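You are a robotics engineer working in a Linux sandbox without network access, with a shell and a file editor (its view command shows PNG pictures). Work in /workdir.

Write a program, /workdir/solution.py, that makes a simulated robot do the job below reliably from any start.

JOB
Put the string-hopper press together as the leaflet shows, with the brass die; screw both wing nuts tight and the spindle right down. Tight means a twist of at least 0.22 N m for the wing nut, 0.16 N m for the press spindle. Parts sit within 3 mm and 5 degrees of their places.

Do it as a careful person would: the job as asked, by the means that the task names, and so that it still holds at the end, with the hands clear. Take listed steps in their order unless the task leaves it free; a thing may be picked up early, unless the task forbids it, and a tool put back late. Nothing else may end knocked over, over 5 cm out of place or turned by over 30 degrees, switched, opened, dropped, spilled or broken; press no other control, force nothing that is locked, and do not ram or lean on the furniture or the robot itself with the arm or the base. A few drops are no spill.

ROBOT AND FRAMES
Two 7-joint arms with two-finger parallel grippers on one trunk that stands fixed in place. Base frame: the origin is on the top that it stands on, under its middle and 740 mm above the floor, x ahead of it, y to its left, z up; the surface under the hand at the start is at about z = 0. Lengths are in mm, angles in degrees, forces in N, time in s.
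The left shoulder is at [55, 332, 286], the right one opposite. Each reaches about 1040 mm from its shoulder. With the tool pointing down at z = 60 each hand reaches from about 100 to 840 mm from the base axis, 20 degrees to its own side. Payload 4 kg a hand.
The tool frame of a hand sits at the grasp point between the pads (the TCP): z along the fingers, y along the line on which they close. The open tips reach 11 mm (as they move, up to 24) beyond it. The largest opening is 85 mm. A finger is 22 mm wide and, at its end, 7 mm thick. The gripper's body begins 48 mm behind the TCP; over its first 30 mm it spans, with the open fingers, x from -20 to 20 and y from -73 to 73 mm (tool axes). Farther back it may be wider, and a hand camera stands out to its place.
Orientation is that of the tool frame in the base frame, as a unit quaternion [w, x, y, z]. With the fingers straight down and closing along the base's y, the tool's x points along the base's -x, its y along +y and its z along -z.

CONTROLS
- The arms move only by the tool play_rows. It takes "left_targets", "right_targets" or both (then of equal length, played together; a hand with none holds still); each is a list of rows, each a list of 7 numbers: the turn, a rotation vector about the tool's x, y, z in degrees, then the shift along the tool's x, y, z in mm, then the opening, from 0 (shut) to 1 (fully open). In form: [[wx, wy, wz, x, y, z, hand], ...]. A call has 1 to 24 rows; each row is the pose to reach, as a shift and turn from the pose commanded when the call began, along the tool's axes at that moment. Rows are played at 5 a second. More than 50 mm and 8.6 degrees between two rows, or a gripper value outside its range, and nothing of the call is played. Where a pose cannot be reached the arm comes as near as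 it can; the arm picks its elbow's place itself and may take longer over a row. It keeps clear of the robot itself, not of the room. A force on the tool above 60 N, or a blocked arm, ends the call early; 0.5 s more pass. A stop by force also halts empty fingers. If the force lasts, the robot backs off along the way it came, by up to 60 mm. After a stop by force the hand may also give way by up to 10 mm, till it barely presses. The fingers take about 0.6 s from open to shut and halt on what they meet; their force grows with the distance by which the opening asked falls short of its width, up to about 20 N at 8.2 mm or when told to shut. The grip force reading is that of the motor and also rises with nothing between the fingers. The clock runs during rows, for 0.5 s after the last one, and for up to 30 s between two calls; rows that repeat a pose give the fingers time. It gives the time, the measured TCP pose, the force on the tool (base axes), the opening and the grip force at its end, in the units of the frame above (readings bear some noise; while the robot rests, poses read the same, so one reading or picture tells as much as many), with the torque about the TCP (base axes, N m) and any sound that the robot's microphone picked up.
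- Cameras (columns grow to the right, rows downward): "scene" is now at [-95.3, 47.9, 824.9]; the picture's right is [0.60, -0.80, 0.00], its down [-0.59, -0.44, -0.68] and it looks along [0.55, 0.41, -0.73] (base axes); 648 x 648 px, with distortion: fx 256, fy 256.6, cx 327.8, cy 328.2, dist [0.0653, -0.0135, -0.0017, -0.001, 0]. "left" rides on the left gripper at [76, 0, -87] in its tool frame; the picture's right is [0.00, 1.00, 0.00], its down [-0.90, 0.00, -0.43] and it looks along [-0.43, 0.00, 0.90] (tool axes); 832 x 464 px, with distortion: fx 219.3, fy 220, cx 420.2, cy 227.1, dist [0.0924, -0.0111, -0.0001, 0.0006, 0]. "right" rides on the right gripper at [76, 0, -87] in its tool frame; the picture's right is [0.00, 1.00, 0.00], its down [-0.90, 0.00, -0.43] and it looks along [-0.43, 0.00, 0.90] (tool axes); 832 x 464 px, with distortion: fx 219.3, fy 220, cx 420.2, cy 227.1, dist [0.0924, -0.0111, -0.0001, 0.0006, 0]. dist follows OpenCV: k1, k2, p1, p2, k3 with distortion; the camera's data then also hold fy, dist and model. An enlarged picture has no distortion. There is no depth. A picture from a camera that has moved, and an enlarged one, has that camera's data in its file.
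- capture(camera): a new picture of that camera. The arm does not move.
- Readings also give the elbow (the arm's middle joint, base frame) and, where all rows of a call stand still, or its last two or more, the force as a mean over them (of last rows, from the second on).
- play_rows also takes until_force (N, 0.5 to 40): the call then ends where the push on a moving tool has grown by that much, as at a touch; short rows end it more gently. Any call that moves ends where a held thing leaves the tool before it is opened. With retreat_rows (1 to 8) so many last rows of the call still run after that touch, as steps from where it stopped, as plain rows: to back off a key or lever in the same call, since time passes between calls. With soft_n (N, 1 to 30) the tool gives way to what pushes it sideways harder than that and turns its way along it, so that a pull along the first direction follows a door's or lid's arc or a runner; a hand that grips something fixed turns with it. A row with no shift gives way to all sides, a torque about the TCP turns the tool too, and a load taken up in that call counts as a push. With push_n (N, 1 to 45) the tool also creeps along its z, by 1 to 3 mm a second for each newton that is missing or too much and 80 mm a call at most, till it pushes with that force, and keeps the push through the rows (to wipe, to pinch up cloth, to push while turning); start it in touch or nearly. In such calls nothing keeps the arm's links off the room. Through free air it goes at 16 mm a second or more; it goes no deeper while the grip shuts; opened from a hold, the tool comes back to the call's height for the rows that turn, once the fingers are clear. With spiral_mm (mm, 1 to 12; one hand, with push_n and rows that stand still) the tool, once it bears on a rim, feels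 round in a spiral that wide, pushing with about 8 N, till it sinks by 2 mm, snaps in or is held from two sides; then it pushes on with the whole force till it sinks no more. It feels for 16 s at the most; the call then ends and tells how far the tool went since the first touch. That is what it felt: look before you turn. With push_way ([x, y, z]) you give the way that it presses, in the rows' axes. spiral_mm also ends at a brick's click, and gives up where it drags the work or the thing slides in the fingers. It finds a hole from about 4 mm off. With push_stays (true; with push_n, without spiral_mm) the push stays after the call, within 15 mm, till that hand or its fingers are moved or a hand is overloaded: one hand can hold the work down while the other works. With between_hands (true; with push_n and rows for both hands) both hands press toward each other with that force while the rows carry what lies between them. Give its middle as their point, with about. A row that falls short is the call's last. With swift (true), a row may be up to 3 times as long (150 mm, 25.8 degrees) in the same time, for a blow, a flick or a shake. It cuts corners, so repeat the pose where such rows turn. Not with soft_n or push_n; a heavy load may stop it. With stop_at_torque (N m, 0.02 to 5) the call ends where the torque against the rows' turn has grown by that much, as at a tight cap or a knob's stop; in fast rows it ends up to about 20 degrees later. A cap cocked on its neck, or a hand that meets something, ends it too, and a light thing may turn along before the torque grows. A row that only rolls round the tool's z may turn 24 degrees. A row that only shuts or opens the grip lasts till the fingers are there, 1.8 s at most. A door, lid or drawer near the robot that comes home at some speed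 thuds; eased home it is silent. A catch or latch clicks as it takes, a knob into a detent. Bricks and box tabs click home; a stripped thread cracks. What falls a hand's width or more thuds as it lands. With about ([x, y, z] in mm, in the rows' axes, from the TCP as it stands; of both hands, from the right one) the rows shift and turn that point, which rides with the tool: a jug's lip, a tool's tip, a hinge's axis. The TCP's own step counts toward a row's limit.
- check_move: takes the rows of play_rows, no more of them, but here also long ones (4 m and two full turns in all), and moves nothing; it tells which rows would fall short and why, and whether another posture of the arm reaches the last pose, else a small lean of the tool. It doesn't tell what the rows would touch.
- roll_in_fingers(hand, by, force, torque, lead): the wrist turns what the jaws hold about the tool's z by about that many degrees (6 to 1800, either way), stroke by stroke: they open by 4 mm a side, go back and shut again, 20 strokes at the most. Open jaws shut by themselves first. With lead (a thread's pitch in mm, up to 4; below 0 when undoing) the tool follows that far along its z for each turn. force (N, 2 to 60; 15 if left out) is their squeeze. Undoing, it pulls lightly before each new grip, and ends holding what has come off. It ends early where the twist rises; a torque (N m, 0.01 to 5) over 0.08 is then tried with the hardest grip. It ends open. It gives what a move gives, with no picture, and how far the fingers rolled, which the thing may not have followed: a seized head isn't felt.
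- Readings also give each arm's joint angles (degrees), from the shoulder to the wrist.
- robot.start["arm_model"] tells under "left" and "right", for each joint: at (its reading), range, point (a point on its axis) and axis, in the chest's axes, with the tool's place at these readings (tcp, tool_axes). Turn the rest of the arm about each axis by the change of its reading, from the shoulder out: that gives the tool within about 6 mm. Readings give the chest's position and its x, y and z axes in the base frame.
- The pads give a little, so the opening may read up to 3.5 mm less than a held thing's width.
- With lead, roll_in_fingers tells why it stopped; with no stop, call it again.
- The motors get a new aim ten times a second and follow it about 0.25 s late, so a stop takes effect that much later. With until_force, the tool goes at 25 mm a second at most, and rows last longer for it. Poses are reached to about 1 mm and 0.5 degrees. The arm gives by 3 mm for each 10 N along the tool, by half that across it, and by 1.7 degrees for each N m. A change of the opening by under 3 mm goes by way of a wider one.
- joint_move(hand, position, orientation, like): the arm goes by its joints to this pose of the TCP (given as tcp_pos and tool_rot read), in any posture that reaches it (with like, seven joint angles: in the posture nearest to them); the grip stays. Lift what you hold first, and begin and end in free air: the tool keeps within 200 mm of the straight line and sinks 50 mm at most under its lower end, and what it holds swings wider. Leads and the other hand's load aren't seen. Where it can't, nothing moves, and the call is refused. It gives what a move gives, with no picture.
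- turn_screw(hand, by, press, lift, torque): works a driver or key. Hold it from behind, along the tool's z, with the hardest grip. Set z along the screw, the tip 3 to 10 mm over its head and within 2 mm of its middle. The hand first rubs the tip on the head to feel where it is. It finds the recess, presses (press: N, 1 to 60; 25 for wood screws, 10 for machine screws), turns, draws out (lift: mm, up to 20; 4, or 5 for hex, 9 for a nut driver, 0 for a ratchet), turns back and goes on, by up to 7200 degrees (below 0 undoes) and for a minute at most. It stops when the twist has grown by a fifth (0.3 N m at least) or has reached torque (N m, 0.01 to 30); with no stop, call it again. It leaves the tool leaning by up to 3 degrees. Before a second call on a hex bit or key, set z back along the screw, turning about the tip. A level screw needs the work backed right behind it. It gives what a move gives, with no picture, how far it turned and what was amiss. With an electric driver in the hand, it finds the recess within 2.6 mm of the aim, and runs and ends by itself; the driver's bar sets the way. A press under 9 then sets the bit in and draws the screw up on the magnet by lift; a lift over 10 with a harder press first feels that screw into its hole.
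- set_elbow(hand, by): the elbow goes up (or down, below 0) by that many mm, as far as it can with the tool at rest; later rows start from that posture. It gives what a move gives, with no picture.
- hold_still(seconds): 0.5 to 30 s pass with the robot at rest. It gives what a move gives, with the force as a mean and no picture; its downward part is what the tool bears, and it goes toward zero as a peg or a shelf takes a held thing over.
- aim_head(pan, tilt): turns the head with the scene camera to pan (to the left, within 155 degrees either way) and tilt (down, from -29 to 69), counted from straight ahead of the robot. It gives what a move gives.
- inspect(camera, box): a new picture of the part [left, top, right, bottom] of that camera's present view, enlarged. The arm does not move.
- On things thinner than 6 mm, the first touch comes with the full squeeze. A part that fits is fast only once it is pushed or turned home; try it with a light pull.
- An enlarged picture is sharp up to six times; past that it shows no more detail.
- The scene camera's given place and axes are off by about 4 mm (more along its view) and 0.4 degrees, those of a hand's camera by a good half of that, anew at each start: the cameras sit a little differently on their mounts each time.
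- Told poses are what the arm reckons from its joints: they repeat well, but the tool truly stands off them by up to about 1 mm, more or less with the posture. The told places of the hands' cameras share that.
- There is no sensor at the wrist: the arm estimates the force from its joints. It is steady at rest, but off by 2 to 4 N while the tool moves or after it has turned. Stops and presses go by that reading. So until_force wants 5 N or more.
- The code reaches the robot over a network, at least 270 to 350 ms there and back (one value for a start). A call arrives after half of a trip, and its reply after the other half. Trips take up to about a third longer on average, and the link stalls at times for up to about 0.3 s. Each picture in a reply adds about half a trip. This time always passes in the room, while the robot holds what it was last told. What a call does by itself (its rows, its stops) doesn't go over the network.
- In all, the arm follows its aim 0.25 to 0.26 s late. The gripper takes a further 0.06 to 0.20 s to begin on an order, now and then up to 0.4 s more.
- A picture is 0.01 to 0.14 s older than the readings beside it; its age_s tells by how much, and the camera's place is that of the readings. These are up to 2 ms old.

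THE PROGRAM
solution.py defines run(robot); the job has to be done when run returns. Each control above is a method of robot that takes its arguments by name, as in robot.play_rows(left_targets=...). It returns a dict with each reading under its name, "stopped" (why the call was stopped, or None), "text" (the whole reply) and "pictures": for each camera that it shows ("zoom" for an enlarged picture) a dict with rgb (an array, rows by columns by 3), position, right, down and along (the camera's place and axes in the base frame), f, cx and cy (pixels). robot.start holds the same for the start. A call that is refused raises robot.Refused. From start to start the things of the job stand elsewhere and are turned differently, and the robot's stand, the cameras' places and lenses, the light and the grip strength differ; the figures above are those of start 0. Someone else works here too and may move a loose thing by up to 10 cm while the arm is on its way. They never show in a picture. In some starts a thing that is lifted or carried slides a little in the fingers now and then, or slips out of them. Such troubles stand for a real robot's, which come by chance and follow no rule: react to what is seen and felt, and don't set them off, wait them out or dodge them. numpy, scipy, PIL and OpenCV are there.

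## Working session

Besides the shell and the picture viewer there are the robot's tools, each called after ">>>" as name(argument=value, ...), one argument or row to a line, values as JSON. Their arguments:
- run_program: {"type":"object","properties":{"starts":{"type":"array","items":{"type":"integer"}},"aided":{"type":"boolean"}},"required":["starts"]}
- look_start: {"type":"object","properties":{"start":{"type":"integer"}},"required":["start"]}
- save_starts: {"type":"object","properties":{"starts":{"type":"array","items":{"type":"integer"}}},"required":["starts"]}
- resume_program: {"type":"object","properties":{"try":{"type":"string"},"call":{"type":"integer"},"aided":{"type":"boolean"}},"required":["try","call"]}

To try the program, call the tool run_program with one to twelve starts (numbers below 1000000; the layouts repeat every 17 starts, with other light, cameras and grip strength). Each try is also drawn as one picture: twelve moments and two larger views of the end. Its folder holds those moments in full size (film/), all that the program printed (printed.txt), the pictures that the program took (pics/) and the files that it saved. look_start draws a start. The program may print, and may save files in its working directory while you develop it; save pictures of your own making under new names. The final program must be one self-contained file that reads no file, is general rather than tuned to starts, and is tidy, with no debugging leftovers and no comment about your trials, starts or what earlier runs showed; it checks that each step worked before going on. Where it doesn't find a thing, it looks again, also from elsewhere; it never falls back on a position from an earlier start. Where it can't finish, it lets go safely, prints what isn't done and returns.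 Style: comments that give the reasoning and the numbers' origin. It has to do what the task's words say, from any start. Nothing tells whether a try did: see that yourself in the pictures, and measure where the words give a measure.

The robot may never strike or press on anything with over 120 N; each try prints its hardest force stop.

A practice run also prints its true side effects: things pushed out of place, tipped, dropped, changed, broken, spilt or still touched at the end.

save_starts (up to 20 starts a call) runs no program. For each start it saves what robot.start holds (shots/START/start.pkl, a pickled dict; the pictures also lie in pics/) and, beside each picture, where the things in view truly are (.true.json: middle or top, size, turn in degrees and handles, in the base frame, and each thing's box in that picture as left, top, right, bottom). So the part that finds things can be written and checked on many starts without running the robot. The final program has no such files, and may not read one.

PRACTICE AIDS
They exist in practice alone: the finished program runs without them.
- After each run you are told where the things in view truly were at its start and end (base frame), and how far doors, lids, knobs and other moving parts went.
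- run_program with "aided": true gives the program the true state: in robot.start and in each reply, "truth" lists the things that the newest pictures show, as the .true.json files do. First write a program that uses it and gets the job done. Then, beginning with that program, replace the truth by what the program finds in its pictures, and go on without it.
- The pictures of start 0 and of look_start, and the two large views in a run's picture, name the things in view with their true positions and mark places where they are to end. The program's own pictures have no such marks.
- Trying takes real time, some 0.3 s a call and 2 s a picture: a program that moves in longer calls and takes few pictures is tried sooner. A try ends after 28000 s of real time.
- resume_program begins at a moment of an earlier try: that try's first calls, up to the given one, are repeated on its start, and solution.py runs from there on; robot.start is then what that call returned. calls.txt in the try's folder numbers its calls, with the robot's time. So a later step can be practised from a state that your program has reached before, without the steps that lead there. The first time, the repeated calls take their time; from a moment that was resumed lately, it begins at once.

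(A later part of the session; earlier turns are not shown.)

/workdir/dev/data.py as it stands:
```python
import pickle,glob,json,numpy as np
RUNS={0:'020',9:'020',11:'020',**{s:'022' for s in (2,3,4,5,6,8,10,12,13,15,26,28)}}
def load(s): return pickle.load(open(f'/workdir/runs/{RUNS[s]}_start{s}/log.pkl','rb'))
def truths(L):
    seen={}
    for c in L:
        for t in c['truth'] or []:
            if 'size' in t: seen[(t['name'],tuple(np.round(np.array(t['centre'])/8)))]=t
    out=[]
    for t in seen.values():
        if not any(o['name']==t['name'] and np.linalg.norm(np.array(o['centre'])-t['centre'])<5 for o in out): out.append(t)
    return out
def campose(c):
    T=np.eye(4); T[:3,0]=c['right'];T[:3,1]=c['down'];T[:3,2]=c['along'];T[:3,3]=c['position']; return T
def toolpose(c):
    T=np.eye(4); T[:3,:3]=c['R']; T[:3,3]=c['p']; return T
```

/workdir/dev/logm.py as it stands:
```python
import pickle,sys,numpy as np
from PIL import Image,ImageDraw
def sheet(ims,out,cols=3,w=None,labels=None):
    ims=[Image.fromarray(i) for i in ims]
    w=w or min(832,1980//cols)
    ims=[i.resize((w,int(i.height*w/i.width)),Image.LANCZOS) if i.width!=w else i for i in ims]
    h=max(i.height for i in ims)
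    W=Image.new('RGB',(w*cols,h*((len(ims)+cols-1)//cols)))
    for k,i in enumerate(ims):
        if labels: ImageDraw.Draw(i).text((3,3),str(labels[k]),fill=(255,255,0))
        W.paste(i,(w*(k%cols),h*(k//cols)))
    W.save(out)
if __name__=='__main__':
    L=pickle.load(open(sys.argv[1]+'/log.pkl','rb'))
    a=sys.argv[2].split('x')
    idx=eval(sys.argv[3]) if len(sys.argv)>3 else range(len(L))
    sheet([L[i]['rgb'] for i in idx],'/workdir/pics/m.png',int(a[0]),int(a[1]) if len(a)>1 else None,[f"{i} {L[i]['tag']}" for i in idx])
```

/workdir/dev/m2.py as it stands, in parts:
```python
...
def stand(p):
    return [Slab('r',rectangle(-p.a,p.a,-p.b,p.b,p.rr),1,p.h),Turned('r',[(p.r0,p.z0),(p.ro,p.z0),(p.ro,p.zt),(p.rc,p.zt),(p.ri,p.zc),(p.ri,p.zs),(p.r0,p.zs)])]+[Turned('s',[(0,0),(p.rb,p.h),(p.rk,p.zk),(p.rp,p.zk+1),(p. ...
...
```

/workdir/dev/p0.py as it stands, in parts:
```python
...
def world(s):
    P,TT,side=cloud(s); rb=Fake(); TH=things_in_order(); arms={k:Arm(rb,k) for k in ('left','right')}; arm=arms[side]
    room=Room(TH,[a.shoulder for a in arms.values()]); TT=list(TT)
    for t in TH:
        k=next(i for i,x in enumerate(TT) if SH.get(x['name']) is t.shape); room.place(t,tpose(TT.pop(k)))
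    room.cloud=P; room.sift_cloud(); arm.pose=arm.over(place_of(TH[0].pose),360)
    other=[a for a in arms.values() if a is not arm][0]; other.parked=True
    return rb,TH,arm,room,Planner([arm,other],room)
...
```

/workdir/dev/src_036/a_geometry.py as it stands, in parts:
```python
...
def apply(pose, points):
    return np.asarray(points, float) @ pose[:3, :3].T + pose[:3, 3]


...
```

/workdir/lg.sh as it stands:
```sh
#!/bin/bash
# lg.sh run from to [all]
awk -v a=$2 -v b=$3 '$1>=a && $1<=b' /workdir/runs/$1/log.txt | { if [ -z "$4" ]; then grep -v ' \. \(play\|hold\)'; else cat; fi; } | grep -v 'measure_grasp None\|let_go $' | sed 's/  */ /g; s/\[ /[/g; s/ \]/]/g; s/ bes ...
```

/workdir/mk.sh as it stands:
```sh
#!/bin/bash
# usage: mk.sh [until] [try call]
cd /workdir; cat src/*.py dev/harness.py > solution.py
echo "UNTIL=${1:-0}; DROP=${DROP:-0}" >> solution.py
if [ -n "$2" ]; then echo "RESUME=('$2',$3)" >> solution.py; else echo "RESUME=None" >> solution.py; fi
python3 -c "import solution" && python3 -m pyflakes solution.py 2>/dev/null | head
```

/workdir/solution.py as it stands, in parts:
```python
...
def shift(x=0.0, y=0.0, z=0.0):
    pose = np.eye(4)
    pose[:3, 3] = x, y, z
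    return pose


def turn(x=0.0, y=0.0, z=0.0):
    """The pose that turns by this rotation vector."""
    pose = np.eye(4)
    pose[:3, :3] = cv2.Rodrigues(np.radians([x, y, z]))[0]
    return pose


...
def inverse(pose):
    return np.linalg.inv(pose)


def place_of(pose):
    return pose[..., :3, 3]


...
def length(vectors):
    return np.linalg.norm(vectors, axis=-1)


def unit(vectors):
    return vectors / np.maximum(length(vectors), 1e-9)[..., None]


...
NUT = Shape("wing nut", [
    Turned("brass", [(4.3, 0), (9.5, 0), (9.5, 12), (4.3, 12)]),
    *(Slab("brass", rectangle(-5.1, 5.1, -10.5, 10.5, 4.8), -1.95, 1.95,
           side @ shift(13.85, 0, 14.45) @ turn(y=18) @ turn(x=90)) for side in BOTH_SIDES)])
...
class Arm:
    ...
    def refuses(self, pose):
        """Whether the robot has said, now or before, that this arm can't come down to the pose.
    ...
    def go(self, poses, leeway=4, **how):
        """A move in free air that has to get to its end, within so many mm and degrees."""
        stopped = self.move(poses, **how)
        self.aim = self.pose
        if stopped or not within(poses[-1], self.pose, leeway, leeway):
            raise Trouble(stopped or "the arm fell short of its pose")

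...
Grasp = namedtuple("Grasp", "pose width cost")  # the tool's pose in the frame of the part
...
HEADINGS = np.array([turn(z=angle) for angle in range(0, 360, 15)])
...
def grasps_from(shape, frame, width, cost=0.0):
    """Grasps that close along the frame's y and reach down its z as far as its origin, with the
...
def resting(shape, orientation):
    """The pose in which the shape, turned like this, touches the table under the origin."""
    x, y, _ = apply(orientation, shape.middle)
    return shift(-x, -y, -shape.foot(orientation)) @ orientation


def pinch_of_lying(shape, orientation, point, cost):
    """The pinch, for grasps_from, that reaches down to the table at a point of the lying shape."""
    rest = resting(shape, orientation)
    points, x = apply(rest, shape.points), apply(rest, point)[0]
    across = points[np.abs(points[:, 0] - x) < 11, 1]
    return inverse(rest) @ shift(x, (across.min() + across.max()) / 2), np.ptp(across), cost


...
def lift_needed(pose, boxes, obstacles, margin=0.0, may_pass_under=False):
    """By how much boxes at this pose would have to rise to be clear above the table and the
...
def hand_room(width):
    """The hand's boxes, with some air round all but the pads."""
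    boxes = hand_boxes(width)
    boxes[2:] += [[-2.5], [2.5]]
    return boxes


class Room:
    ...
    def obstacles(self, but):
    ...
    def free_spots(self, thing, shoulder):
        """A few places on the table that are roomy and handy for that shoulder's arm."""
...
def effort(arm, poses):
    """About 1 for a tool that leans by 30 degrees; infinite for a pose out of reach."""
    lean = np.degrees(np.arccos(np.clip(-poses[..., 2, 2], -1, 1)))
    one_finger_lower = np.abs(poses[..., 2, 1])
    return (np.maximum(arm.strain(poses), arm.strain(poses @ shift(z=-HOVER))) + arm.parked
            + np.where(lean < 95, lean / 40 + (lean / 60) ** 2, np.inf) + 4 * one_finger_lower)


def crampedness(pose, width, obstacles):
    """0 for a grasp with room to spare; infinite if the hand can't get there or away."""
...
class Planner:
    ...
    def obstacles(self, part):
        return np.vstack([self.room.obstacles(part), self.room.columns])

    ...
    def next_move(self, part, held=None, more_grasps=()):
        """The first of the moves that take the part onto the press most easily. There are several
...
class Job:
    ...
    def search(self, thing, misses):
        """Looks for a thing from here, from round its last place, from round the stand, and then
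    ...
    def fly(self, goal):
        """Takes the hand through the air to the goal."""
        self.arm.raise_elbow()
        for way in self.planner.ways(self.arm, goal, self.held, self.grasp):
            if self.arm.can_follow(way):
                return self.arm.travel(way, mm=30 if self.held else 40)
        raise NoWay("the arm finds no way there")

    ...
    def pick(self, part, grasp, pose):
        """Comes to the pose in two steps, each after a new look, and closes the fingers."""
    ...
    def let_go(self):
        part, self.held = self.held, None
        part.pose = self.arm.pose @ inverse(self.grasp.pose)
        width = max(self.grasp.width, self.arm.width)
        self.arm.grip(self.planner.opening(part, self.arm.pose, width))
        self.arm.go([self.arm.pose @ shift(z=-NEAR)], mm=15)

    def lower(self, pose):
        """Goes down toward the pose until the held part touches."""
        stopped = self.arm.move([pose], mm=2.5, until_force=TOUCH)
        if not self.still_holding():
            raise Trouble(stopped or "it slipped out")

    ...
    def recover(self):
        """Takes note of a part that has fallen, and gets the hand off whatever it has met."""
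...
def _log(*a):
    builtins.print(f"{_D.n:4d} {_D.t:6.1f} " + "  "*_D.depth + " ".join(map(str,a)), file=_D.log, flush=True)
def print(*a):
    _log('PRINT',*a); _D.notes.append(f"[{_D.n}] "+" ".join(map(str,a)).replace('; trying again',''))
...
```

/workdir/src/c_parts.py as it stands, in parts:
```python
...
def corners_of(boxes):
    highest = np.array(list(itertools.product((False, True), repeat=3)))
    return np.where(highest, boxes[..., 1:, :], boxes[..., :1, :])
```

View /workdir/pics/m.png

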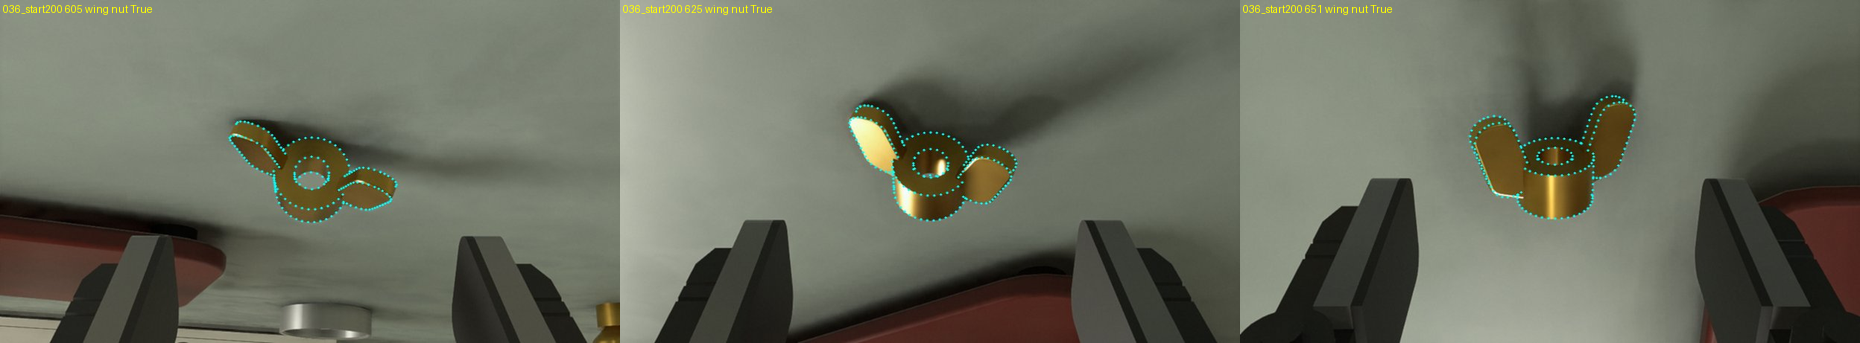

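```bash
cd /workdir; cat src/f_arm.py src/g_camera.py; cat /tmp/o1.txt | tail -n +30 | cut -c1-90; tail -n +31 /tmp/o2.txt | cut -c1-90
```

```text
# ---------------------------------------------------------------------------------------------
# One arm: what it can reach, and its moves.
# ---------------------------------------------------------------------------------------------

UPPER_ARM, FOREARM, WRIST_TO_TCP = 420.8, 314.3, 310.0  # from the joints in the arm model
# How far the upper arm may lean and still clear a leaflet's top: beside its column, farther off.
STEEP_ARM, FLAT_ARM = 60.0, 85.0
FULLY_OPEN = 85.0
ROWS_A_CALL = 24


class Trouble(Exception):
    """A step did not go as it should; the text says how."""


class NoWay(Trouble):
    """The arm does not get there, and has stayed in free air."""


class Lost(Exception):
    """The job can't be finished; the text says why."""


def stepped(start, poses, mm, degrees):
    """The way from start through the poses, cut into steps no longer than mm and degrees."""
    steps = []
    for a, b in zip([start, *poses], poses):
        way, rotation = place_of(inverse(a) @ b), turn_of(inverse(a) @ b)
        count = max(1, int(np.ceil(max(length(way) / mm, length(rotation) / degrees) - 0.02)))
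        steps += [a @ shift(*way * share) @ turn(*rotation * share)
                  for share in np.arange(1, count + 1) / count]
    return steps


def as_rows(start, poses, opening):
    rows = [np.zeros(7)]
    for move in inverse(start) @ np.array(poses):
        rotation = turn_of(move)
        if length(rotation - rows[-1][:3]) > 180:  # past half a turn, go on round the same way
            rotation -= 360 * unit(rotation)
        rows.append(np.hstack([rotation, place_of(move), np.clip(opening / FULLY_OPEN, 0, 1)]))
    return np.array(rows[1:]).tolist()


class Arm:
    def __init__(self, robot, side):
        self.robot, self.side = robot, side
        joints = np.array(robot.start["arm_model"][side]["point"]) + robot.start["chest position"]
        self.shoulder = np.array([*joints[0, :2], joints[1, 2]])
        self.note(robot.start)
        # Rows count from the commanded pose, off which a grip may pull the tool.
        self.aim, self.opening = self.pose, FULLY_OPEN
        self.flattest, self.parked, self.refused = STEEP_ARM, False, []

    def note(self, reply):
        def reading(name):
            return np.array(reply[f"{self.side}_{name}"], float)

        self.pose = shift(*reading("tcp_pos"))
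        self.pose[:3, :3] = Rotation.from_quat(np.roll(reading("tool_rot"), -1)).as_matrix()
        self.width, self.elbow = float(reading("width")), reading("elbow")
        self.joints = reading("joint angles")
        self.joints[::2] *= 1 if self.side == "left" else -1  # the right arm counts these backwards

    def postures(self, poses):
        """For each pose, with the elbow straight up: the arm's heading, the bends of shoulder and
        elbow, and the wrist's roll, bend and roll."""
        wrist = place_of(poses) - WRIST_TO_TCP * poses[..., :3, 2] - self.shoulder
        span, bearing = length(wrist), np.arctan2(wrist[..., 1], wrist[..., 0])
        elbow = np.arccos(np.clip((span ** 2 - UPPER_ARM ** 2 - FOREARM ** 2)
                                  / (2 * UPPER_ARM * FOREARM), -1, 1))
        shoulder = np.arccos(wrist[..., 2] / span) - np.arctan2(
            FOREARM * np.sin(elbow), UPPER_ARM + FOREARM * np.cos(elbow))
        out = np.stack([np.cos(bearing), np.sin(bearing), 0 * bearing], -1)
        slope = (shoulder + elbow)[..., None]
        forearm = np.stack([out * np.cos(slope) - Z * np.sin(slope), np.cross(Z, out),
                            out * np.sin(slope) + Z * np.cos(slope)], -2)
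        m = forearm @ poses[..., :3, :3]
        bent = np.where(m[..., 0, 2] < -0.5 * np.abs(m[..., 1, 2]), -1, 1)  # rather than roll > 115
        return np.degrees(np.stack([
            bearing, shoulder, elbow, np.arctan2(bent * m[..., 1, 2], bent * m[..., 0, 2]),
            bent * np.arccos(np.clip(m[..., 2, 2], -1, 1)),
            np.arctan2(-bent * m[..., 2, 1], bent * m[..., 2, 0])], -1))

    def pose_in(self, posture):
        bearing, shoulder, elbow, roll, bend, tool_roll = posture
        return (shift(*self.shoulder) @ turn(z=bearing) @ turn(y=shoulder) @ shift(z=UPPER_ARM)
                @ turn(y=elbow) @ shift(z=FOREARM) @ turn(z=roll) @ turn(y=bend)
                @ turn(z=tool_roll + 180) @ shift(z=WRIST_TO_TCP))

    def strain(self, poses):
        """0 for a pose that comes easy, a few units near a joint's end, infinite out of reach."""
        angles = self.postures(poses)
        # Some degrees inside the joints' ranges. The last roll gets all the way round, since the
        # arm swings its elbow aside when that joint nears its end.
        spare = np.minimum(angles - [-150, -60, 14, -160, -60, -185],
                           [150, self.flattest, 142, 160, 112, 185] - angles)
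        near_ends = np.sum(np.clip(1 - spare / [20, 20, 10, 30, 15, 150], 0, 1) ** 2, -1)
        straight_wrist = np.clip(1 - angles[..., 4] / 25, 0, 1)  # where its two rolls race
        return np.where(spare.min(-1) < 0, np.inf, near_ends + 2 * straight_wrist)

    def over(self, point, height):
        """An easy upright pose, as nearly over the point as the arm gets at that height."""
        out = np.asarray(point)[:2] - self.shoulder[:2]
        return (shift(*self.shoulder[:2], height) @ turn(z=np.clip(heading(out), -90, 90))
                @ shift(np.clip(length(out), 260, 560)) @ turn(x=180))

    def between(self, start, goal):
        """Poses from start to goal with each joint turning evenly, so that none meets its end."""
        a, b = self.postures(np.array([start, goal]))
        if abs(a[5]) > 120:
            a[5] = self.joints[6] + wrapped(a[5] - self.joints[6])
        poses = np.array([self.pose_in(a + (b - a) * share) for share in np.linspace(0, 1, 9)])
        moves = inverse(poses[:-1]) @ poses[1:]
        count = int(8 * np.max([length(place_of(moves)) / 30, length(turn_of(moves)) / 7.5]))
        return np.array([self.pose_in(a + (b - a) * s) for s in np.linspace(0, 1, count + 2)])

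    def can_follow(self, poses):
        """Asks the robot whether it would get through these poses from where it is."""
        some = np.linspace(0, len(poses) - 1, min(len(poses), ROWS_A_CALL))
        rows = as_rows(self.aim, [poses[int(i)] for i in some], self.opening)
        return "fall short" not in self.robot.check_move(**{self.side + "_targets": rows})["text"]

    def refuses(self, pose):
        """Whether the robot has said, now or before, that this arm can't come down to the pose.
        It is not asked about a parked arm, in whose way the other may just be."""
        if any(within(known, pose, 10, 5) for known in self.refused):
            return True
        above = shift(z=max(0, 150 - pose[2, 3])) @ pose
        if self.parked or self.can_follow([*self.between(self.pose, above), pose]):
            return False
        self.refused.append(pose)
        return True

    def move(self, poses, mm=40.0, degrees=8.0, opening=None, **stops):
        """Goes through the poses at so many mm and degrees a row (the robot takes up to 50 and
        8.6). Returns why it stopped, if it did."""
        self.opening = self.opening if opening is None else opening
        steps = stepped(self.aim, poses, mm, degrees)
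        for some in np.array_split(steps, -(-len(steps) // ROWS_A_CALL)):
            rows = as_rows(self.aim, some, self.opening)
            reply = self.robot.play_rows(**{self.side + "_targets": rows}, **stops)
            self.note(reply)
            self.aim = self.pose if reply["stopped"] else some[-1]
            if reply["stopped"]:
                return reply["stopped"]
        return None

    def go(self, poses, leeway=4, **how):
        """A move in free air that has to get to its end, within so many mm and degrees."""
        stopped = self.move(poses, **how)
        self.aim = self.pose
        if stopped or not within(poses[-1], self.pose, leeway, leeway):
            raise Trouble(stopped or "the arm fell short of its pose")

    def travel(self, poses, mm):
        """A long move, in stages after each of which the elbow is seen to."""
        steps = stepped(self.aim, poses, mm, 8)
        for stage in np.array_split(steps, -(-len(steps) // 8)):
            start, shoulder = self.pose, self.joints[1]
            self.go(stage, mm=mm)
            self.raise_elbow()
            if self.joints[1] > max(shoulder, self.flattest) + 2:
                self.go([*stage[::-1], start], mm=mm)
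                raise NoWay("the elbow would come too low")

    def cross_over(self, goal):
        """Goes from one pose above everything to another, and opens the hand fully."""
        self.go(self.between(self.pose, goal), leeway=60, opening=FULLY_OPEN)
        self.raise_elbow()
        self.settle()

    def raise_elbow(self):
        """The elbow drifts aside as the tool turns; there it costs reach and nears the room."""
        top = self.shoulder[2] + UPPER_ARM * np.cos(np.radians(self.postures(self.pose)[1]))
        if top - self.elbow[2] > 15:
            self.note(self.robot.set_elbow(hand=self.side, by=float(top - self.elbow[2])))

    def grip(self, opening):
        self.move([self.aim], opening=opening)  # such a row lasts till the fingers are there

    def settle(self):
        self.note(self.robot.hold_still(seconds=0.5))

    def feel_down(self):
        """Presses the held part down lightly and feels round with it for its opening."""
        self.move([self.aim] * 2, push_n=8, spiral_mm=6, push_way=(-self.aim[2, :3]).tolist())

    def go_exactly(self, pose):
        """Poses are reached to about a millimetre; a move by what is missing takes most of it up.
        The parts fit each other with 0.6 mm of play."""
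        for _ in range(3):
            self.go([pose, pose, pose], mm=15)
            if length((place_of(pose) - place_of(self.pose))[:2]) < 0.35:
                break


# ---------------------------------------------------------------------------------------------
# The hands' cameras.
# ---------------------------------------------------------------------------------------------


class HandCamera:
    """The camera on an arm. Its told place on the gripper is some mm off, so it is measured
    first against the pads, which have to be fully open for that."""

    def __init__(self, arm):
        self.arm, self.robot = arm, arm.robot
        picture = self.robot.start["pictures"][arm.side]
        self.lens, self.size = lens_of(picture), np.array(picture["rgb"].shape[1::-1])
        self.distortion = np.array(picture.get("dist", [0.0] * 5), float)
        self.told_mount = self.mount = inverse(arm.pose) @ told_camera(picture)
        self.measured = False

    def measure_mount(self):
        if not self.measured:
            view = View(self.enlarged(apply(self.arm.pose, OPEN_PADS.points)), self.mount)
            pads = max((fitted(OPEN_PADS, shift(*5 * way), view, [3, 3, 4, 0.2, 0.2, 0.2])
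                        for way in (0 * Z, *ALL_WAYS[:6])), key=lambda fit: fit.match)
            if pads.match > 0.6:
                self.mount, self.measured = inverse(pads.pose) @ self.mount, True

    def enlarged(self, points):
        """A picture of the box round the points, as far as they are in the field of view."""
        seen = apply(inverse(self.arm.pose @ self.mount), points)
        slopes = np.clip(seen / np.maximum(seen[:, 2:], 1), [-1.8, -1.1, 1], [1.8, 1.1, 1])
        pixels = cv2.projectPoints(slopes, np.zeros(3), np.zeros(3), self.lens, self.distortion)[0]
        low = np.clip(pixels.min((0, 1)) - 8, 0, self.size - 40)
        high = np.clip(pixels.max((0, 1)) + 8, low + 40, self.size)
        box = [int(edge) for edge in (*low, *high)]
        return self.robot.inspect(camera=self.arm.side, box=box)["pictures"]["zoom"]

    def view_of(self, picture):
        # The picture tells its axes more finely than the arm's reading does.
        tool = told_camera(picture) @ inverse(self.told_mount)
        tool[:3, 3] = place_of(self.arm.pose)
        fingers = apply(tool, corners_of(hand_boxes(self.arm.width)[:10]))
        return View(picture, tool @ self.mount, fingers)

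    def wide(self):
        return self.view_of(self.robot.capture(camera=self.arm.side)["pictures"][self.arm.side])

    def close_up(self, points, margin):
        """An enlarged view of the points and of so many mm round them."""
        around = np.reshape(points, (-1, 1, 3)) + margin * ALL_WAYS[:20]
        return self.view_of(self.enlarged(np.vstack(around)))


36_start114 931 bridge look False -> True [ 0.  -0.1 -0.5] 90 90
36_start114 934 bridge scan False -> True [ 0.3 -0.1  0.8] 90 90
```

```bash
cd /workdir; cat > dev/x_nut.py <<'E'
def _exp(j,part):
    if part is not j.things[1]: return
    rng=np.random.default_rng(int(j.stand.pose[0,3]*100)); arm=j.arm
    nut=max(j.things[5:7],key=lambda t:length(place_of(t.pose)-arm.shoulder)); res=[]
    spot=max(j.room.free_spots(j.things[4],arm.shoulder),key=lambda s:KDTree(j.planner.obstacles(nut)[:,:2]).query(s[:2,3])[0])
    def best(poses,w):
        c=effort(arm,poses); obs=j.planner.obstacles(nut)
        for i in np.argsort(c):
            if np.isfinite(c[i]) and crampedness(poses[i],w,obs)<5 and not arm.refuses(poses[i]): return poses[i]
    for k in range(NEXP):
        try:
            if not nut.found: j.search(nut,0)
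            lying=abs(nut.pose[2,2])<0.2 and 0.25<abs(nut.pose[2,0])<0.5
            if not lying:
                m=j.planner.next_move(nut); j.pick(nut,m.grasp,m.start)
                ps=np.array([spot@shift(z=6)@h@resting(NUT,o)@j.grasp.pose for h in HEADINGS for o in (turn(y=75),turn(y=-75),turn(x=80),turn(x=-80))])
                ps=np.array([shift(z=lift_needed(p,hand_room(60),j.planner.obstacles(nut),2))@p for p in ps])
                p=ps[np.argmin(effort(arm,ps)+ps[:,2,3]/10)]
                j.fly(shift(z=20)@p); arm.go([p],mm=8); j.let_go(); continue
            roll,zz=VARS[k%len(VARS)]
            gs=[g for s in (1,-1) for g in grasps_from(NUT,*pinch_of_lying(NUT,turn(z=90)@turn(x=90)@turn(z=s*roll),zz*Z,4))]
            tools=np.array([nut.pose@s@g.pose for g in gs for s in nut.symmetries])
            ok=(np.abs(tools[:,2,1])<np.sin(np.radians(22-roll+6)))&(tools[:,2,2]<-0.3)
            toward=np.degrees(np.arcsin(-tools[:,:3,2]@nut.pose[:3,2]))
            for lean in rng.permutation([0,30,45,45]):
                p=best(tools[ok&(abs(toward-lean)<7)],gs[0].width)
                if p is not None: break
            g=Grasp(inverse(nut.pose)@p,gs[0].width,4); res.append(f'{roll}/{zz}/{lean}:')
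            j.pick(nut,g,p); res[-1]+=f'{arm.width:.1f}'
            ps=np.array([shift(*place_of(spot)[:2])@h@shift(*-place_of(p)[:2])@p for h in HEADINGS])
            away=nut.pose[:3,2]; sc=[-(q[:3,:3]@p[:3,:3].T@away)[:2]@np.array([[0,1],[-1,0]])@unit((place_of(spot)-arm.shoulder)[:2]) for q in ps]
            q=ps[np.argmin(effort(arm,ps)-3*np.abs(sc))]
            j.fly(shift(z=20)@q); j.lower(shift(z=-6)@q); res[-1]+=f'>{arm.width:.1f}'; j.let_go()
        except (Trouble,j.robot.Refused) as t:
            _log('PRINT',t); nut.found=False; res.append('!'+str(t)[4:12])
            j.recover()
            if j.held: j.let_go()
    builtins.print(' '.join(res))
Job.mount=_exp
E
./mk.sh; cat dev/x_nut.py >> solution.py; echo "NEXP=16; VARS=[(11,19),(7,19),(14,19),(11,16)]" >> solution.py; python3 -c "import solution"
```

```text
(no output)
```

>>> run_program(
  starts=[2,5,10,12],
  aided=true,
)

```text
start 2: the program ran to its end; ended at 241 s after 156 calls; force stops 0; side effects: none; picture: runs/037_start2/film.png
truly, at the start (base frame, mm): press stand middle [407.0, 489.0, 97.0], turned -83.0 degrees; brass die middle [438.0, 776.0, 8.0], turned 157.0 degrees; press barrel middle [509.0, 703.0, 28.0], turned 13.0 degrees; wooden piston middle [538.0, 612.0, 36.0], turned -102.0 degrees; press bridge middle [498.0, 356.0, 11.0], turned 47.0 degrees; wing nut middle [192.0, 515.0, 12.0], turned 9.0 degrees; wing nut middle [241.0, 436.0, 12.0], turned 157.0 degrees; press spindle middle [295.0, 198.0, 13.0], turned 69.0 degrees; leaflet middle [252.0, -124.0, 133.0], turned -135.0 degrees; leaflet middle [615.0, 216.0, 133.0], turned -136.0 degrees; brown mailer left lid wing middle [184.0, 137.0, 2.0], turned to 0.0 degrees (shut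 90.0, open 0.0); brown mailer tuck flap middle [166.0, 4.0, 2.0], turned to -0.0 degrees (shut 90.0, open 0.0); spindle holder middle [318.0, 325.0, 26.0], turned -135.0 degrees; brown mailer lid middle [108.0, 62.0, 2.0], turned to -0.0 degrees (shut 90.0, open 0.0); brown mailer left back ear middle [129.0, 206.0, 2.0], turned to 0.0 degrees (shut 90.0, open 0.0); star die middle [626.0, 548.0, 8.0], turned 45.0 degrees
truly, at the end (base frame, mm): press stand middle [407.0, 489.0, 97.0], turned -83.0 degrees; brass die middle [438.0, 776.0, 8.0], turned 157.0 degrees; press barrel middle [509.0, 703.0, 28.0], turned 13.0 degrees; wooden piston middle [538.0, 612.0, 36.0], turned -102.0 degrees; press bridge middle [498.0, 356.0, 11.0], turned 47.0 degrees; wing nut middle [357.0, 605.0, 9.0], turned 127.0 degrees; wing nut middle [241.0, 436.0, 12.0], turned 157.0 degrees; press spindle middle [295.0, 198.0, 13.0], turned 69.0 degrees; spindle holder middle [318.0, 325.0, 26.0], turned -135.0 degrees; brown mailer left inner wall middle [123.0, 321.0, 2.0], turned to 0.0 degrees (shut 90.0, open 0.0); brown mailer left wall top middle [99.0, 297.0, 2.0], turned to 0.0 degrees (shut 90.0, open 0.0); brown mailer left outer wall middle [75.0, 273.0, 2.0], turned to -0.0 degrees (shut 90.0, open 0.0); brown mailer left front ear middle [8.0, 327.0, 2.0], turned to -0.0 degrees (shut 90.0, open 0.0); leaflet middle [252.0, -124.0, 133.0], turned -135.0 degrees; brown mailer left back ear middle [129.0, 206.0, 2.0], turned to 0.0 degrees (shut 90.0, open 0.0); star die middle [626.0, 548.0, 8.0], turned 45.0 degrees
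truly, parts that move: brown mailer left lid wing turns from 90 (shut) to 0 (open) degrees: 0 at the start, 0 to 0 on the way, 0 at the end; brown mailer tuck flap turns from 90 (shut) to 0 (open) degrees: -0 at the start, -0 to -0 on the way, -0 at the end; brown mailer lid turns from 90 (shut) to 0 (open) degrees: -0 at the start, -0 to -0 on the way, -0 at the end; brown mailer left back ear turns from 90 (shut) to 0 (open) degrees: 0 at the start, 0 to 0 on the way, 0 at the end; brown mailer left inner wall turns from 90 (shut) to 0 (open) degrees: 0 at the start, 0 to 0 on the way, 0 at the end; brown mailer left wall top turns from 90 (shut) to 0 (open) degrees: 0 at the start, 0 to 0 on the way, 0 at the end; brown mailer left front ear turns from 90 (shut) to 0 (open) degrees: -0 at the start, -0 to -0 on the way, -0 at the end; brown mailer left outer wall turns from 90 (shut) to 0 (open) degrees: -0 at the start, -0 to -0 on the way, -0 at the end
ck (most recent call last):
  File "solution.py", line 1955, in run
    try: _run(_Robot(robot))
         ~~~~^^^^^^^^^^^^^^^
  File "solution.py", line 1818, in run
    job.mount(part)
    ~~~~~~~~~^^^^^^
  File "solution.py", line 1987, in _exp
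    g=Grasp(inverse(nut.pose)@p,gs[0].width,4); res.append(f'{roll}/{zz}/{lean}:')
            ~~~~~~~~~~~~~~~~~^~
ValueError: matmul: Input operand 1 does not have enough dimensions (has 0, gufunc core with signature (n?,k),(k,m?)->(n?,m?) requires 1)
 cpu 44 mem 194

start 5: the program ran to its end; ended at 152 s after 106 calls; force stops 0; side effects: none; picture: runs/037_start5/film.png
truly, at the start (base frame, mm): press stand middle [377.0, 602.0, 97.0], turned 119.0 degrees; brass die middle [416.0, 783.0, 8.0], turned 176.0 degrees; press barrel middle [289.0, 766.0, 28.0], turned 90.0 degrees; wooden piston middle [503.0, 724.0, 36.0], turned 162.0 degrees; press bridge middle [473.0, 410.0, 11.0], turned 31.0 degrees; wing nut middle [195.0, 467.0, 12.0], turned -20.0 degrees; wing nut middle [242.0, 529.0, 12.0], turned -53.0 degrees; press spindle middle [361.0, 301.0, 13.0], turned 37.0 degrees; leaflet middle [218.0, -91.0, 133.0], turned -135.0 degrees; leaflet middle [635.0, 358.0, 133.0], turned -135.0 degrees; spindle holder middle [283.0, 361.0, 26.0], turned -135.0 degrees; brown mailer tuck flap middle [130.0, 39.0, 2.0], turned to -0.0 degrees (shut 90.0, open 0.0); star die middle [591.0, 583.0, 8.0], turned 45.0 degrees; brown mailer left lid wing middle [149.0, 172.0, 2.0], turned to 0.0 degrees (shut 90.0, open 0.0); brown mailer lid middle [72.0, 97.0, 2.0], turned to -0.0 degrees (shut 90.0, open 0.0)
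truly, at the end (base frame, mm): press stand middle [377.0, 602.0, 97.0], turned 119.0 degrees; brass die middle [416.0, 783.0, 8.0], turned 176.0 degrees; wooden piston middle [503.0, 724.0, 36.0], turned 162.0 degrees; press bridge middle [473.0, 410.0, 11.0], turned 31.0 degrees; wing nut middle [195.0, 467.0, 12.0], turned -20.0 degrees; wing nut middle [566.0, 668.0, 9.0], turned 162.0 degrees; press spindle middle [361.0, 301.0, 13.0], turned 37.0 degrees; oil cup middle [554.0, 810.0, 14.0], turned -105.0 degrees; star die middle [591.0, 583.0, 8.0], turned 45.0 degrees; lotus knob middle [629.0, 749.0, 27.0], turned 45.0 degrees; oil cup middle [663.0, 820.0, 14.0], turned -150.0 degrees; oil cup middle [611.0, 879.0, 14.0], turned -135.0 degrees; oil cup middle [559.0, 939.0, 14.0], turned -125.0 degrees; small bead middle [746.0, 781.0, 7.0], turned -135.0 degrees; leaflet middle [635.0, 358.0, 133.0], turned -135.0 degrees; spindle holder middle [283.0, 361.0, 26.0], turned -135.0 degrees
truly, parts that move: brown mailer tuck flap turns from 90 (shut) to 0 (open) degrees: -0 at the start, -0 to -0 on the way, -0 at the end; brown mailer left lid wing turns from 90 (shut) to 0 (open) degrees: 0 at the start, 0 to 0 on the way, 0 at the end; brown mailer lid turns from 90 (shut) to 0 (open) degrees: -0 at the start, -0 to -0 on the way, -0 at the end; brown mailer left inner wall turns from 90 (shut) to 0 (open) degrees: 0 at the start, 0 to 0 on the way, 0 at the end; brown mailer left front ear turns from 90 (shut) to 0 (open) degrees: -0 at the start, -0 to -0 on the way, -0 at the end; brown mailer left back ear turns from 90 (shut) to 0 (open) degrees: 0 at the start, 0 to 0 on the way, 0 at the end; brown mailer left outer wall turns from 90 (shut)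 to 0 (open) degrees: -0 at the start, -0 to -0 on the way, -0 at the end; brown mailer left wall top turns from 90 (shut) to 0 (open) degrees: 0 at the start, 0 to 0 on the way, 0 at the end
ck (most recent call last):
  File "solution.py", line 1955, in run
    try: _run(_Robot(robot))
         ~~~~^^^^^^^^^^^^^^^
  File "solution.py", line 1818, in run
    job.mount(part)
    ~~~~~~~~~^^^^^^
  File "solution.py", line 1987, in _exp
    g=Grasp(inverse(nut.pose)@p,gs[0].width,4); res.append(f'{roll}/{zz}/{lean}:')
            ~~~~~~~~~~~~~~~~~^~
ValueError: matmul: Input operand 1 does not have enough dimensions (has 0, gufunc core with signature (n?,k),(k,m?)->(n?,m?) requires 1)
 cpu 35 mem 193

start 10: the program ran to its end; ended at 148 s after 99 calls; force stops 0; side effects: none; picture: runs/037_start10/film.png
truly, at the start (base frame, mm): press stand middle [300.0, 600.0, 97.0], turned -94.0 degrees; brass die middle [372.0, 779.0, 8.0], turned 35.0 degrees; press barrel middle [438.0, 704.0, 28.0], turned 12.0 degrees; wooden piston middle [542.0, 652.0, 36.0], turned 9.0 degrees; press bridge middle [416.0, 343.0, 11.0], turned 46.0 degrees; wing nut middle [123.0, 548.0, 12.0], turned -90.0 degrees; wing nut middle [166.0, 388.0, 12.0], turned 136.0 degrees; press spindle middle [451.0, 487.0, 13.0], turned 46.0 degrees; leaflet middle [218.0, -91.0, 133.0], turned -135.0 degrees; brown mailer tuck flap middle [130.0, 39.0, 2.0], turned to -0.0 degrees (shut 90.0, open 0.0); oil cup middle [496.0, 874.0, 14.0], turned -160.0 degrees; brown mailer left lid wing middle [149.0, 172.0, 2.0], turned to 0.0 degrees (shut 90.0, open 0.0)
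truly, at the end (base frame, mm): press stand middle [300.0, 600.0, 97.0], turned -94.0 degrees; brass die middle [372.0, 779.0, 8.0], turned 35.0 degrees; press barrel middle [438.0, 704.0, 28.0], turned 12.0 degrees; wooden piston middle [542.0, 652.0, 36.0], turned 9.0 degrees; press bridge middle [416.0, 343.0, 11.0], turned 46.0 degrees; wing nut middle [97.0, 387.0, 12.0], turned -90.0 degrees; wing nut middle [166.0, 388.0, 12.0], turned 136.0 degrees; press spindle middle [451.0, 487.0, 13.0], turned 46.0 degrees; spindle holder middle [283.0, 361.0, 26.0], turned -135.0 degrees; brown mailer left inner wall middle [88.0, 356.0, 2.0], turned to -0.1 degrees (shut 90.0, open 0.0); brown mailer left wall top middle [64.0, 332.0, 2.0], turned to -0.1 degrees (shut 90.0, open 0.0); brown mailer left front ear middle [-27.0, 363.0, 2.0], turned to 0.0 degrees (shut 90.0, open 0.0); brown mailer left outer wall middle [40.0, 308.0, 2.0], turned to 0.1 degrees (shut 90.0, open 0.0); brown mailer left back ear middle [94.0, 241.0, 2.0], turned to 0.0 degrees (shut 90.0, open 0.0); brown mailer left lid wing middle [149.0, 172.0, 2.0], turned to -0.0 degrees (shut 90.0, open 0.0); leaflet middle [218.0, -91.0, 133.0], turned -135.0 degrees
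truly, parts that move: brown mailer tuck flap turns from 90 (shut) to 0 (open) degrees: -0 at the start, -0 to -0 on the way, -0 at the end; brown mailer left lid wing turns from 90 (shut) to 0 (open) degrees: 0 at the start, 0 to 0 on the way, -0 at the end; brown mailer left inner wall turns from 90 (shut) to 0 (open) degrees: 0 at the start, -0.1 to 0 on the way, -0.1 at the end; brown mailer left front ear turns from 90 (shut) to 0 (open) degrees: -0 at the start, -0 to -0 on the way, 0 at the end; brown mailer left outer wall turns from 90 (shut) to 0 (open) degrees: -0 at the start, -0 to 0.1 on the way, 0.1 at the end; brown mailer left wall top turns from 90 (shut) to 0 (open) degrees: 0 at the start, -0.1 to 0 on the way, -0.1 at the end; brown mailer left back ear turns from 90 (shut) to 0 (open) degrees: 0 at the start, 0 to 0 on the way, 0 at the end; brown mailer front wall turns from 90 (shut) to 0 (open) degrees: 0 at the start, 0 to 0 on the way, 0 at the end
ck (most recent call last):
  File "solution.py", line 1955, in run
    try: _run(_Robot(robot))
         ~~~~^^^^^^^^^^^^^^^
  File "solution.py", line 1818, in run
    job.mount(part)
    ~~~~~~~~~^^^^^^
  File "solution.py", line 1987, in _exp
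    g=Grasp(inverse(nut.pose)@p,gs[0].width,4); res.append(f'{roll}/{zz}/{lean}:')
            ~~~~~~~~~~~~~~~~~^~
ValueError: matmul: Input operand 1 does not have enough dimensions (has 0, gufunc core with signature (n?,k),(k,m?)->(n?,m?) requires 1)
 cpu 46 mem 182

start 12: the program ran to its end; ended at 347 s after 211 calls; force stops 0; side effects: none; picture: runs/037_start12/film.png
truly, at the start (base frame, mm): press stand middle [402.0, 511.0, 97.0], turned -47.0 degrees; brass die middle [213.0, 527.0, 8.0], turned 129.0 degrees; press barrel middle [470.0, 631.0, 28.0], turned 167.0 degrees; wooden piston middle [559.0, 694.0, 36.0], turned -98.0 degrees; press bridge middle [450.0, 327.0, 11.0], turned -130.0 degrees; wing nut middle [298.0, 412.0, 12.0], turned 136.0 degrees; wing nut middle [192.0, 453.0, 12.0], turned -72.0 degrees; press spindle middle [346.0, 208.0, 13.0], turned 61.0 degrees; leaflet middle [252.0, -123.0, 133.0], turned -136.0 degrees; spindle holder middle [318.0, 325.0, 26.0], turned -135.0 degrees; brown mailer tuck flap middle [166.0, 4.0, 2.0], turned to -0.0 degrees (shut 90.0, open 0.0); brown mailer left lid wing middle [184.0, 137.0, 2.0], turned to 0.0 degrees (shut 90.0, open 0.0); brown mailer lid middle [108.0, 62.0, 2.0], turned to -0.0 degrees (shut 90.0, open 0.0); star die middle [626.0, 548.0, 8.0], turned 45.0 degrees; leaflet middle [672.0, 283.0, 133.0], turned -133.0 degrees; brown mailer left back ear middle [129.0, 206.0, 2.0], turned to 0.0 degrees (shut 90.0, open 0.0)
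truly, at the end (base frame, mm): press stand middle [402.0, 511.0, 97.0], turned -47.0 degrees; brass die middle [213.0, 527.0, 8.0], turned 129.0 degrees; press barrel middle [470.0, 631.0, 28.0], turned 167.0 degrees; wooden piston middle [559.0, 694.0, 36.0], turned -98.0 degrees; press bridge middle [450.0, 327.0, 11.0], turned -130.0 degrees; wing nut middle [455.0, 724.0, 9.0], turned -75.0 degrees; wing nut middle [192.0, 453.0, 12.0], turned -72.0 degrees; press spindle middle [346.0, 208.0, 13.0], turned 61.0 degrees; oil cup middle [589.0, 775.0, 14.0], turned -105.0 degrees; oil cup middle [531.0, 839.0, 14.0], turned -160.0 degrees; star die middle [626.0, 548.0, 8.0], turned 45.0 degrees; lotus knob middle [665.0, 714.0, 27.0], turned 45.0 degrees; spindle holder middle [318.0, 325.0, 26.0], turned -135.0 degrees; leaflet middle [252.0, -123.0, 133.0], turned -136.0 degrees; oil cup middle [646.0, 844.0, 14.0], turned -135.0 degrees; oil cup middle [594.0, 903.0, 14.0], turned -125.0 degrees
truly, parts that move: brown mailer tuck flap turns from 90 (shut) to 0 (open) degrees: -0 at the start, -0 to -0 on the way, -0 at the end; brown mailer left lid wing turns from 90 (shut) to 0 (open) degrees: 0 at the start, 0 to 0 on the way, 0 at the end; brown mailer lid turns from 90 (shut) to 0 (open) degrees: -0 at the start, -0 to -0 on the way, -0 at the end; brown mailer left back ear turns from 90 (shut) to 0 (open) degrees: 0 at the start, 0 to 0 on the way, 0 at the end; brown mailer left inner wall turns from 90 (shut) to 0 (open) degrees: 0 at the start, 0 to 0 on the way, 0 at the end; brown mailer left wall top turns from 90 (shut) to 0 (open) degrees: 0 at the start, 0 to 0 on the way, 0 at the end; brown mailer left front ear turns from 90 (shut) to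 0 (open) degrees: -0 at the start, -0 to -0 on the way, -0 at the end; brown mailer left outer wall turns from 90 (shut) to 0 (open) degrees: -0 at the start, -0 to -0 on the way, -0 at the end
solution.py:1983: RuntimeWarning: invalid value encountered in arcsin
  toward=np.degrees(np.arcsin(-tools[:,:3,2]@nut.pose[:3,2]))
ck (most recent call last):
  File "solution.py", line 1955, in run
    try: _run(_Robot(robot))
         ~~~~^^^^^^^^^^^^^^^
  File "solution.py", line 1818, in run
    job.mount(part)
    ~~~~~~~~~^^^^^^
  File "solution.py", line 1987, in _exp
    g=Grasp(inverse(nut.pose)@p,gs[0].width,4); res.append(f'{roll}/{zz}/{lean}:')
            ~~~~~~~~~~~~~~~~~^~
ValueError: matmul: Input operand 1 does not have enough dimensions (has 0, gufunc core with signature (n?,k),(k,m?)->(n?,m?) requires 1)
 cpu 59 mem 196
```

```bash
cd /workdir; for s in 2 5 10 12; do echo == $s; ./lg.sh 037_start$s 55 900 1 | awk '/ pick /{print; n=0} /PRINT/{print} /\. play/{for(i=1;i<=NF;i++) if($i=="w" && $(i+1)!=w){w=$(i+1); printf "  %s:w%s", $1,w}} /wing nut True/{n++; if(n==3){print ""; print}}' | cut -c1-220; done
```

```text
== 2
  57:w85.1 66 93.4 pick wing nut w19 [194.1 514.2 28.4] h8.9 l165.1
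  74:w32.7  78:w18.6  88:w33.1
 91 139.1 recognise -> wing nut True [382.5 653.3 -0.1] h137.0 l0.1 m0.75 s1.00 p102 n19 | true [382. 653. 12.] y-43.0 t0 err [0.5 0.3 0.2]
 93 139.1 pick wing nut w19 [382.5 653.3 26.5] h137.0 l179.9
  107:w18.6  118:w33.1
 121 189.3 recognise -> wing nut True [379.3 661.1 -0.] h152.1 l0.1 m0.74 s1.00 p97 n19 | true [379. 661. 12.] y152.0 t0 err [0.3 0.1 0.3]
 123 189.3 pick wing nut w19 [379.3 661.2 26.6] h-27.9 l179.9
  134:w18.6  137:w18.2  138:w0.0 138 217.4 PRINT stopped in row 2 (left hand): the held thing left the tool; the commanded pose is now the measured one
  140:w14.1  154:w85.1
 156 240.1 recognise -> wing nut True [347.2 597.5 8.5] h127.7 l90.1 m0.62 s1.00 p85 n31 | true [357. 605. 9.] y127.0 t90 err [0.1 0.1 -1.]
== 5
  55:w85.3 67 94.3 pick wing nut w19 [244.6 529.4 26.3] h127.4 l180.0
  75:w33.2 77 112.3 PRINT it is not where it was
 85 116.8 pick wing nut w19 [205.3 617.9 26.4] h144.1 l179.9
  94:w18.9  101:w32.7
 106 149.3 recognise -> wing nut True [563.6 656.9 8.4] h162.3 l90.3 m0.67 s1.00 p70 n30 | true [566. 668. 9.] y162.0 t90 err [1.2 0.7 -0.6]
== 10
  57:w85.2 75 108.9 pick wing nut w19 [124.6 551. 28.2] h90.4 l165.0
  83:w33.3  87:w18.9  91:w0.0 92 141.1 PRINT stopped in row 1 (left hand): the held thing left the tool; the commanded pose is now the measured one
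  94:w14.1
 99 146.1 recognise -> wing nut True [85.8 387.2 10.7] h89.0 l89.6 m0.61 s1.00 p67 n30 | true [97. 387. 12.] y-90.0 t90 err [1.2 -0. -1.2]
== 12
  55:w85.3 67 95.5 pick wing nut w19 [301.1 408.3 28.3] h-43.8 l165.1
  75:w33.5  79:w18.7  88:w32.8
 91 142.3 recognise -> wing nut True [481.4 718.2 -0.1] h151.0 l0.1 m0.78 s1.00 p118 n19 | true [481. 719. 12.] y150.0 t0 err [0.4 -0.8 0.3]
 93 142.3 pick wing nut w19 [481.4 718.2 26.5] h127.0 l179.9
  106:w17.6  114:w32.8
 117 186.9 recognise -> wing nut True [495.3 741.2 -0.6] h153.4 l0.2 m0.72 s1.00 p95 n31 | true [494. 741. 12.] y153.0 t0 err [1.4 0.2 -0.4]
 119 186.9 pick wing nut w19 [495.3 741.1 26.] h-26.6 l179.8
  134:w18.7  142:w32.8
 145 235.5 recognise -> wing nut True [476.6 726.3 -0.3] h167.3 l0.1 m0.73 s1.00 p96 n19 | true [476. 726. 12.] y167.0 t0 err [0.6 0.3 0.1]
 147 235.5 pick wing nut w19 [476.6 726.3 26.3] h-12.7 l179.9
  158:w18.7  164:w32.8
 167 271.2 recognise -> wing nut True [478.2 726.1 -0.2] h-12.3 l0.1 m0.73 s1.00 p96 n19 | true [477. 726. 12.] y168.0 t0 err [1.2 0.1 0.1]
 169 271.2 pick wing nut w19 [478.1 726.1 26.4] h167.7 l179.9
  184:w18.7  194:w32.8  209:w85.3
 211 346.4 recognise -> wing nut True [467.4 726.4 6.6] h-74.5 l89.3 m0.68 s1.00 p97 n31 | true [455. 724. 9.] y-75.0 t90 err [0.6 -0.9 -2.2]
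```

```bash
cd /workdir; cat > /tmp/n1.py <<'E'
exec(open('/workdir/dev/p0.py').read())
rb,TH,arm,room,pl=world(5)
nut=TH[6]; nut.pose=shift(520,600)@turn(z=120)@nut.rests[1]
obs=pl.obstacles(nut)
for roll in (22,14,11,7):
    gs=[g for s in (1,) for g in grasps_from(NUT,*pinch_of_lying(NUT,turn(z=90)@turn(x=90)@turn(z=s*roll),19*Z,4))]
    tools=np.array([nut.pose@g.pose for g in gs])[::2]
    toward=np.degrees(np.arcsin(np.clip(-tools[:,:3,2]@nut.pose[:3,2],-1,1)))
    print(roll,gs[0].width,toward,np.degrees(np.arcsin(tools[:,2,1])))
    print('  low',np.array([apply(t,np.vstack(corners_of(hand_room(gs[0].width))))[:,2].min() for t in tools]),[crampedness(t,gs[0].width,obs[:1]) for t in tools])
E
python3 /tmp/n1.py
```

```text
22 39.62246139473717 [  0. -15.  15. -30.  30. -45.  45. -60.  60. -75.  75. -90.  90.] [0. 0. 0. 0. 0. 0. 0. 0. 0. 0. 0. 0. 0.]
  low [ -0.   -0.   -0.   -0.   -0.   -0.   -0.   -0.  -25.3 -17.8 -58.4 -45.5 -87.5] [0, 0, 0, 0, 0, 0, 0, 0, inf, inf, inf, inf, inf]
14 40.87941099860325 [  0. -15.  15. -30.  30. -45.  45. -60.  60. -75.  75. -90.  90.] [-8. -8. -8. -8. -8. -8. -8. -8. -8. -8. -8. -8. -8.]
  low [ -3.7  -3.7  -3.7  -3.7  -3.7  -3.7  -3.7  -3.7 -27.3 -20.1 -60.  -47.5 -88.8] [inf, inf, inf, inf, inf, inf, inf, inf, inf, inf, inf, inf, inf]
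11 41.14645645553901 [  0. -15.  15. -30.  30. -45.  45. -60.  60. -75.  75. -90.  90.] [-11. -11. -11. -11. -11. -11. -11. -11. -11. -11. -11. -11. -11.]
  low [ -5.1  -5.1  -5.1  -5.1  -5.1  -5.1  -5.1  -5.1 -27.9 -20.9 -60.3 -48.  -88.8] [inf, inf, inf, inf, inf, inf, inf, inf, inf, inf, inf, inf, inf]
7 41.32700015349898 [  0. -15.  15. -30.  30. -45.  45. -60.  60. -75.  75. -90.  90.] [-15. -15. -15. -15. -15. -15. -15. -15. -15. -15. -15. -15. -15.]
  low [ -6.8  -6.8  -6.8  -6.8  -6.8  -6.8  -6.8  -7.2 -28.5 -21.7 -60.4 -48.4 -88.4] [inf, inf, inf, inf, inf, inf, inf, inf, inf, inf, inf, inf, inf]
```

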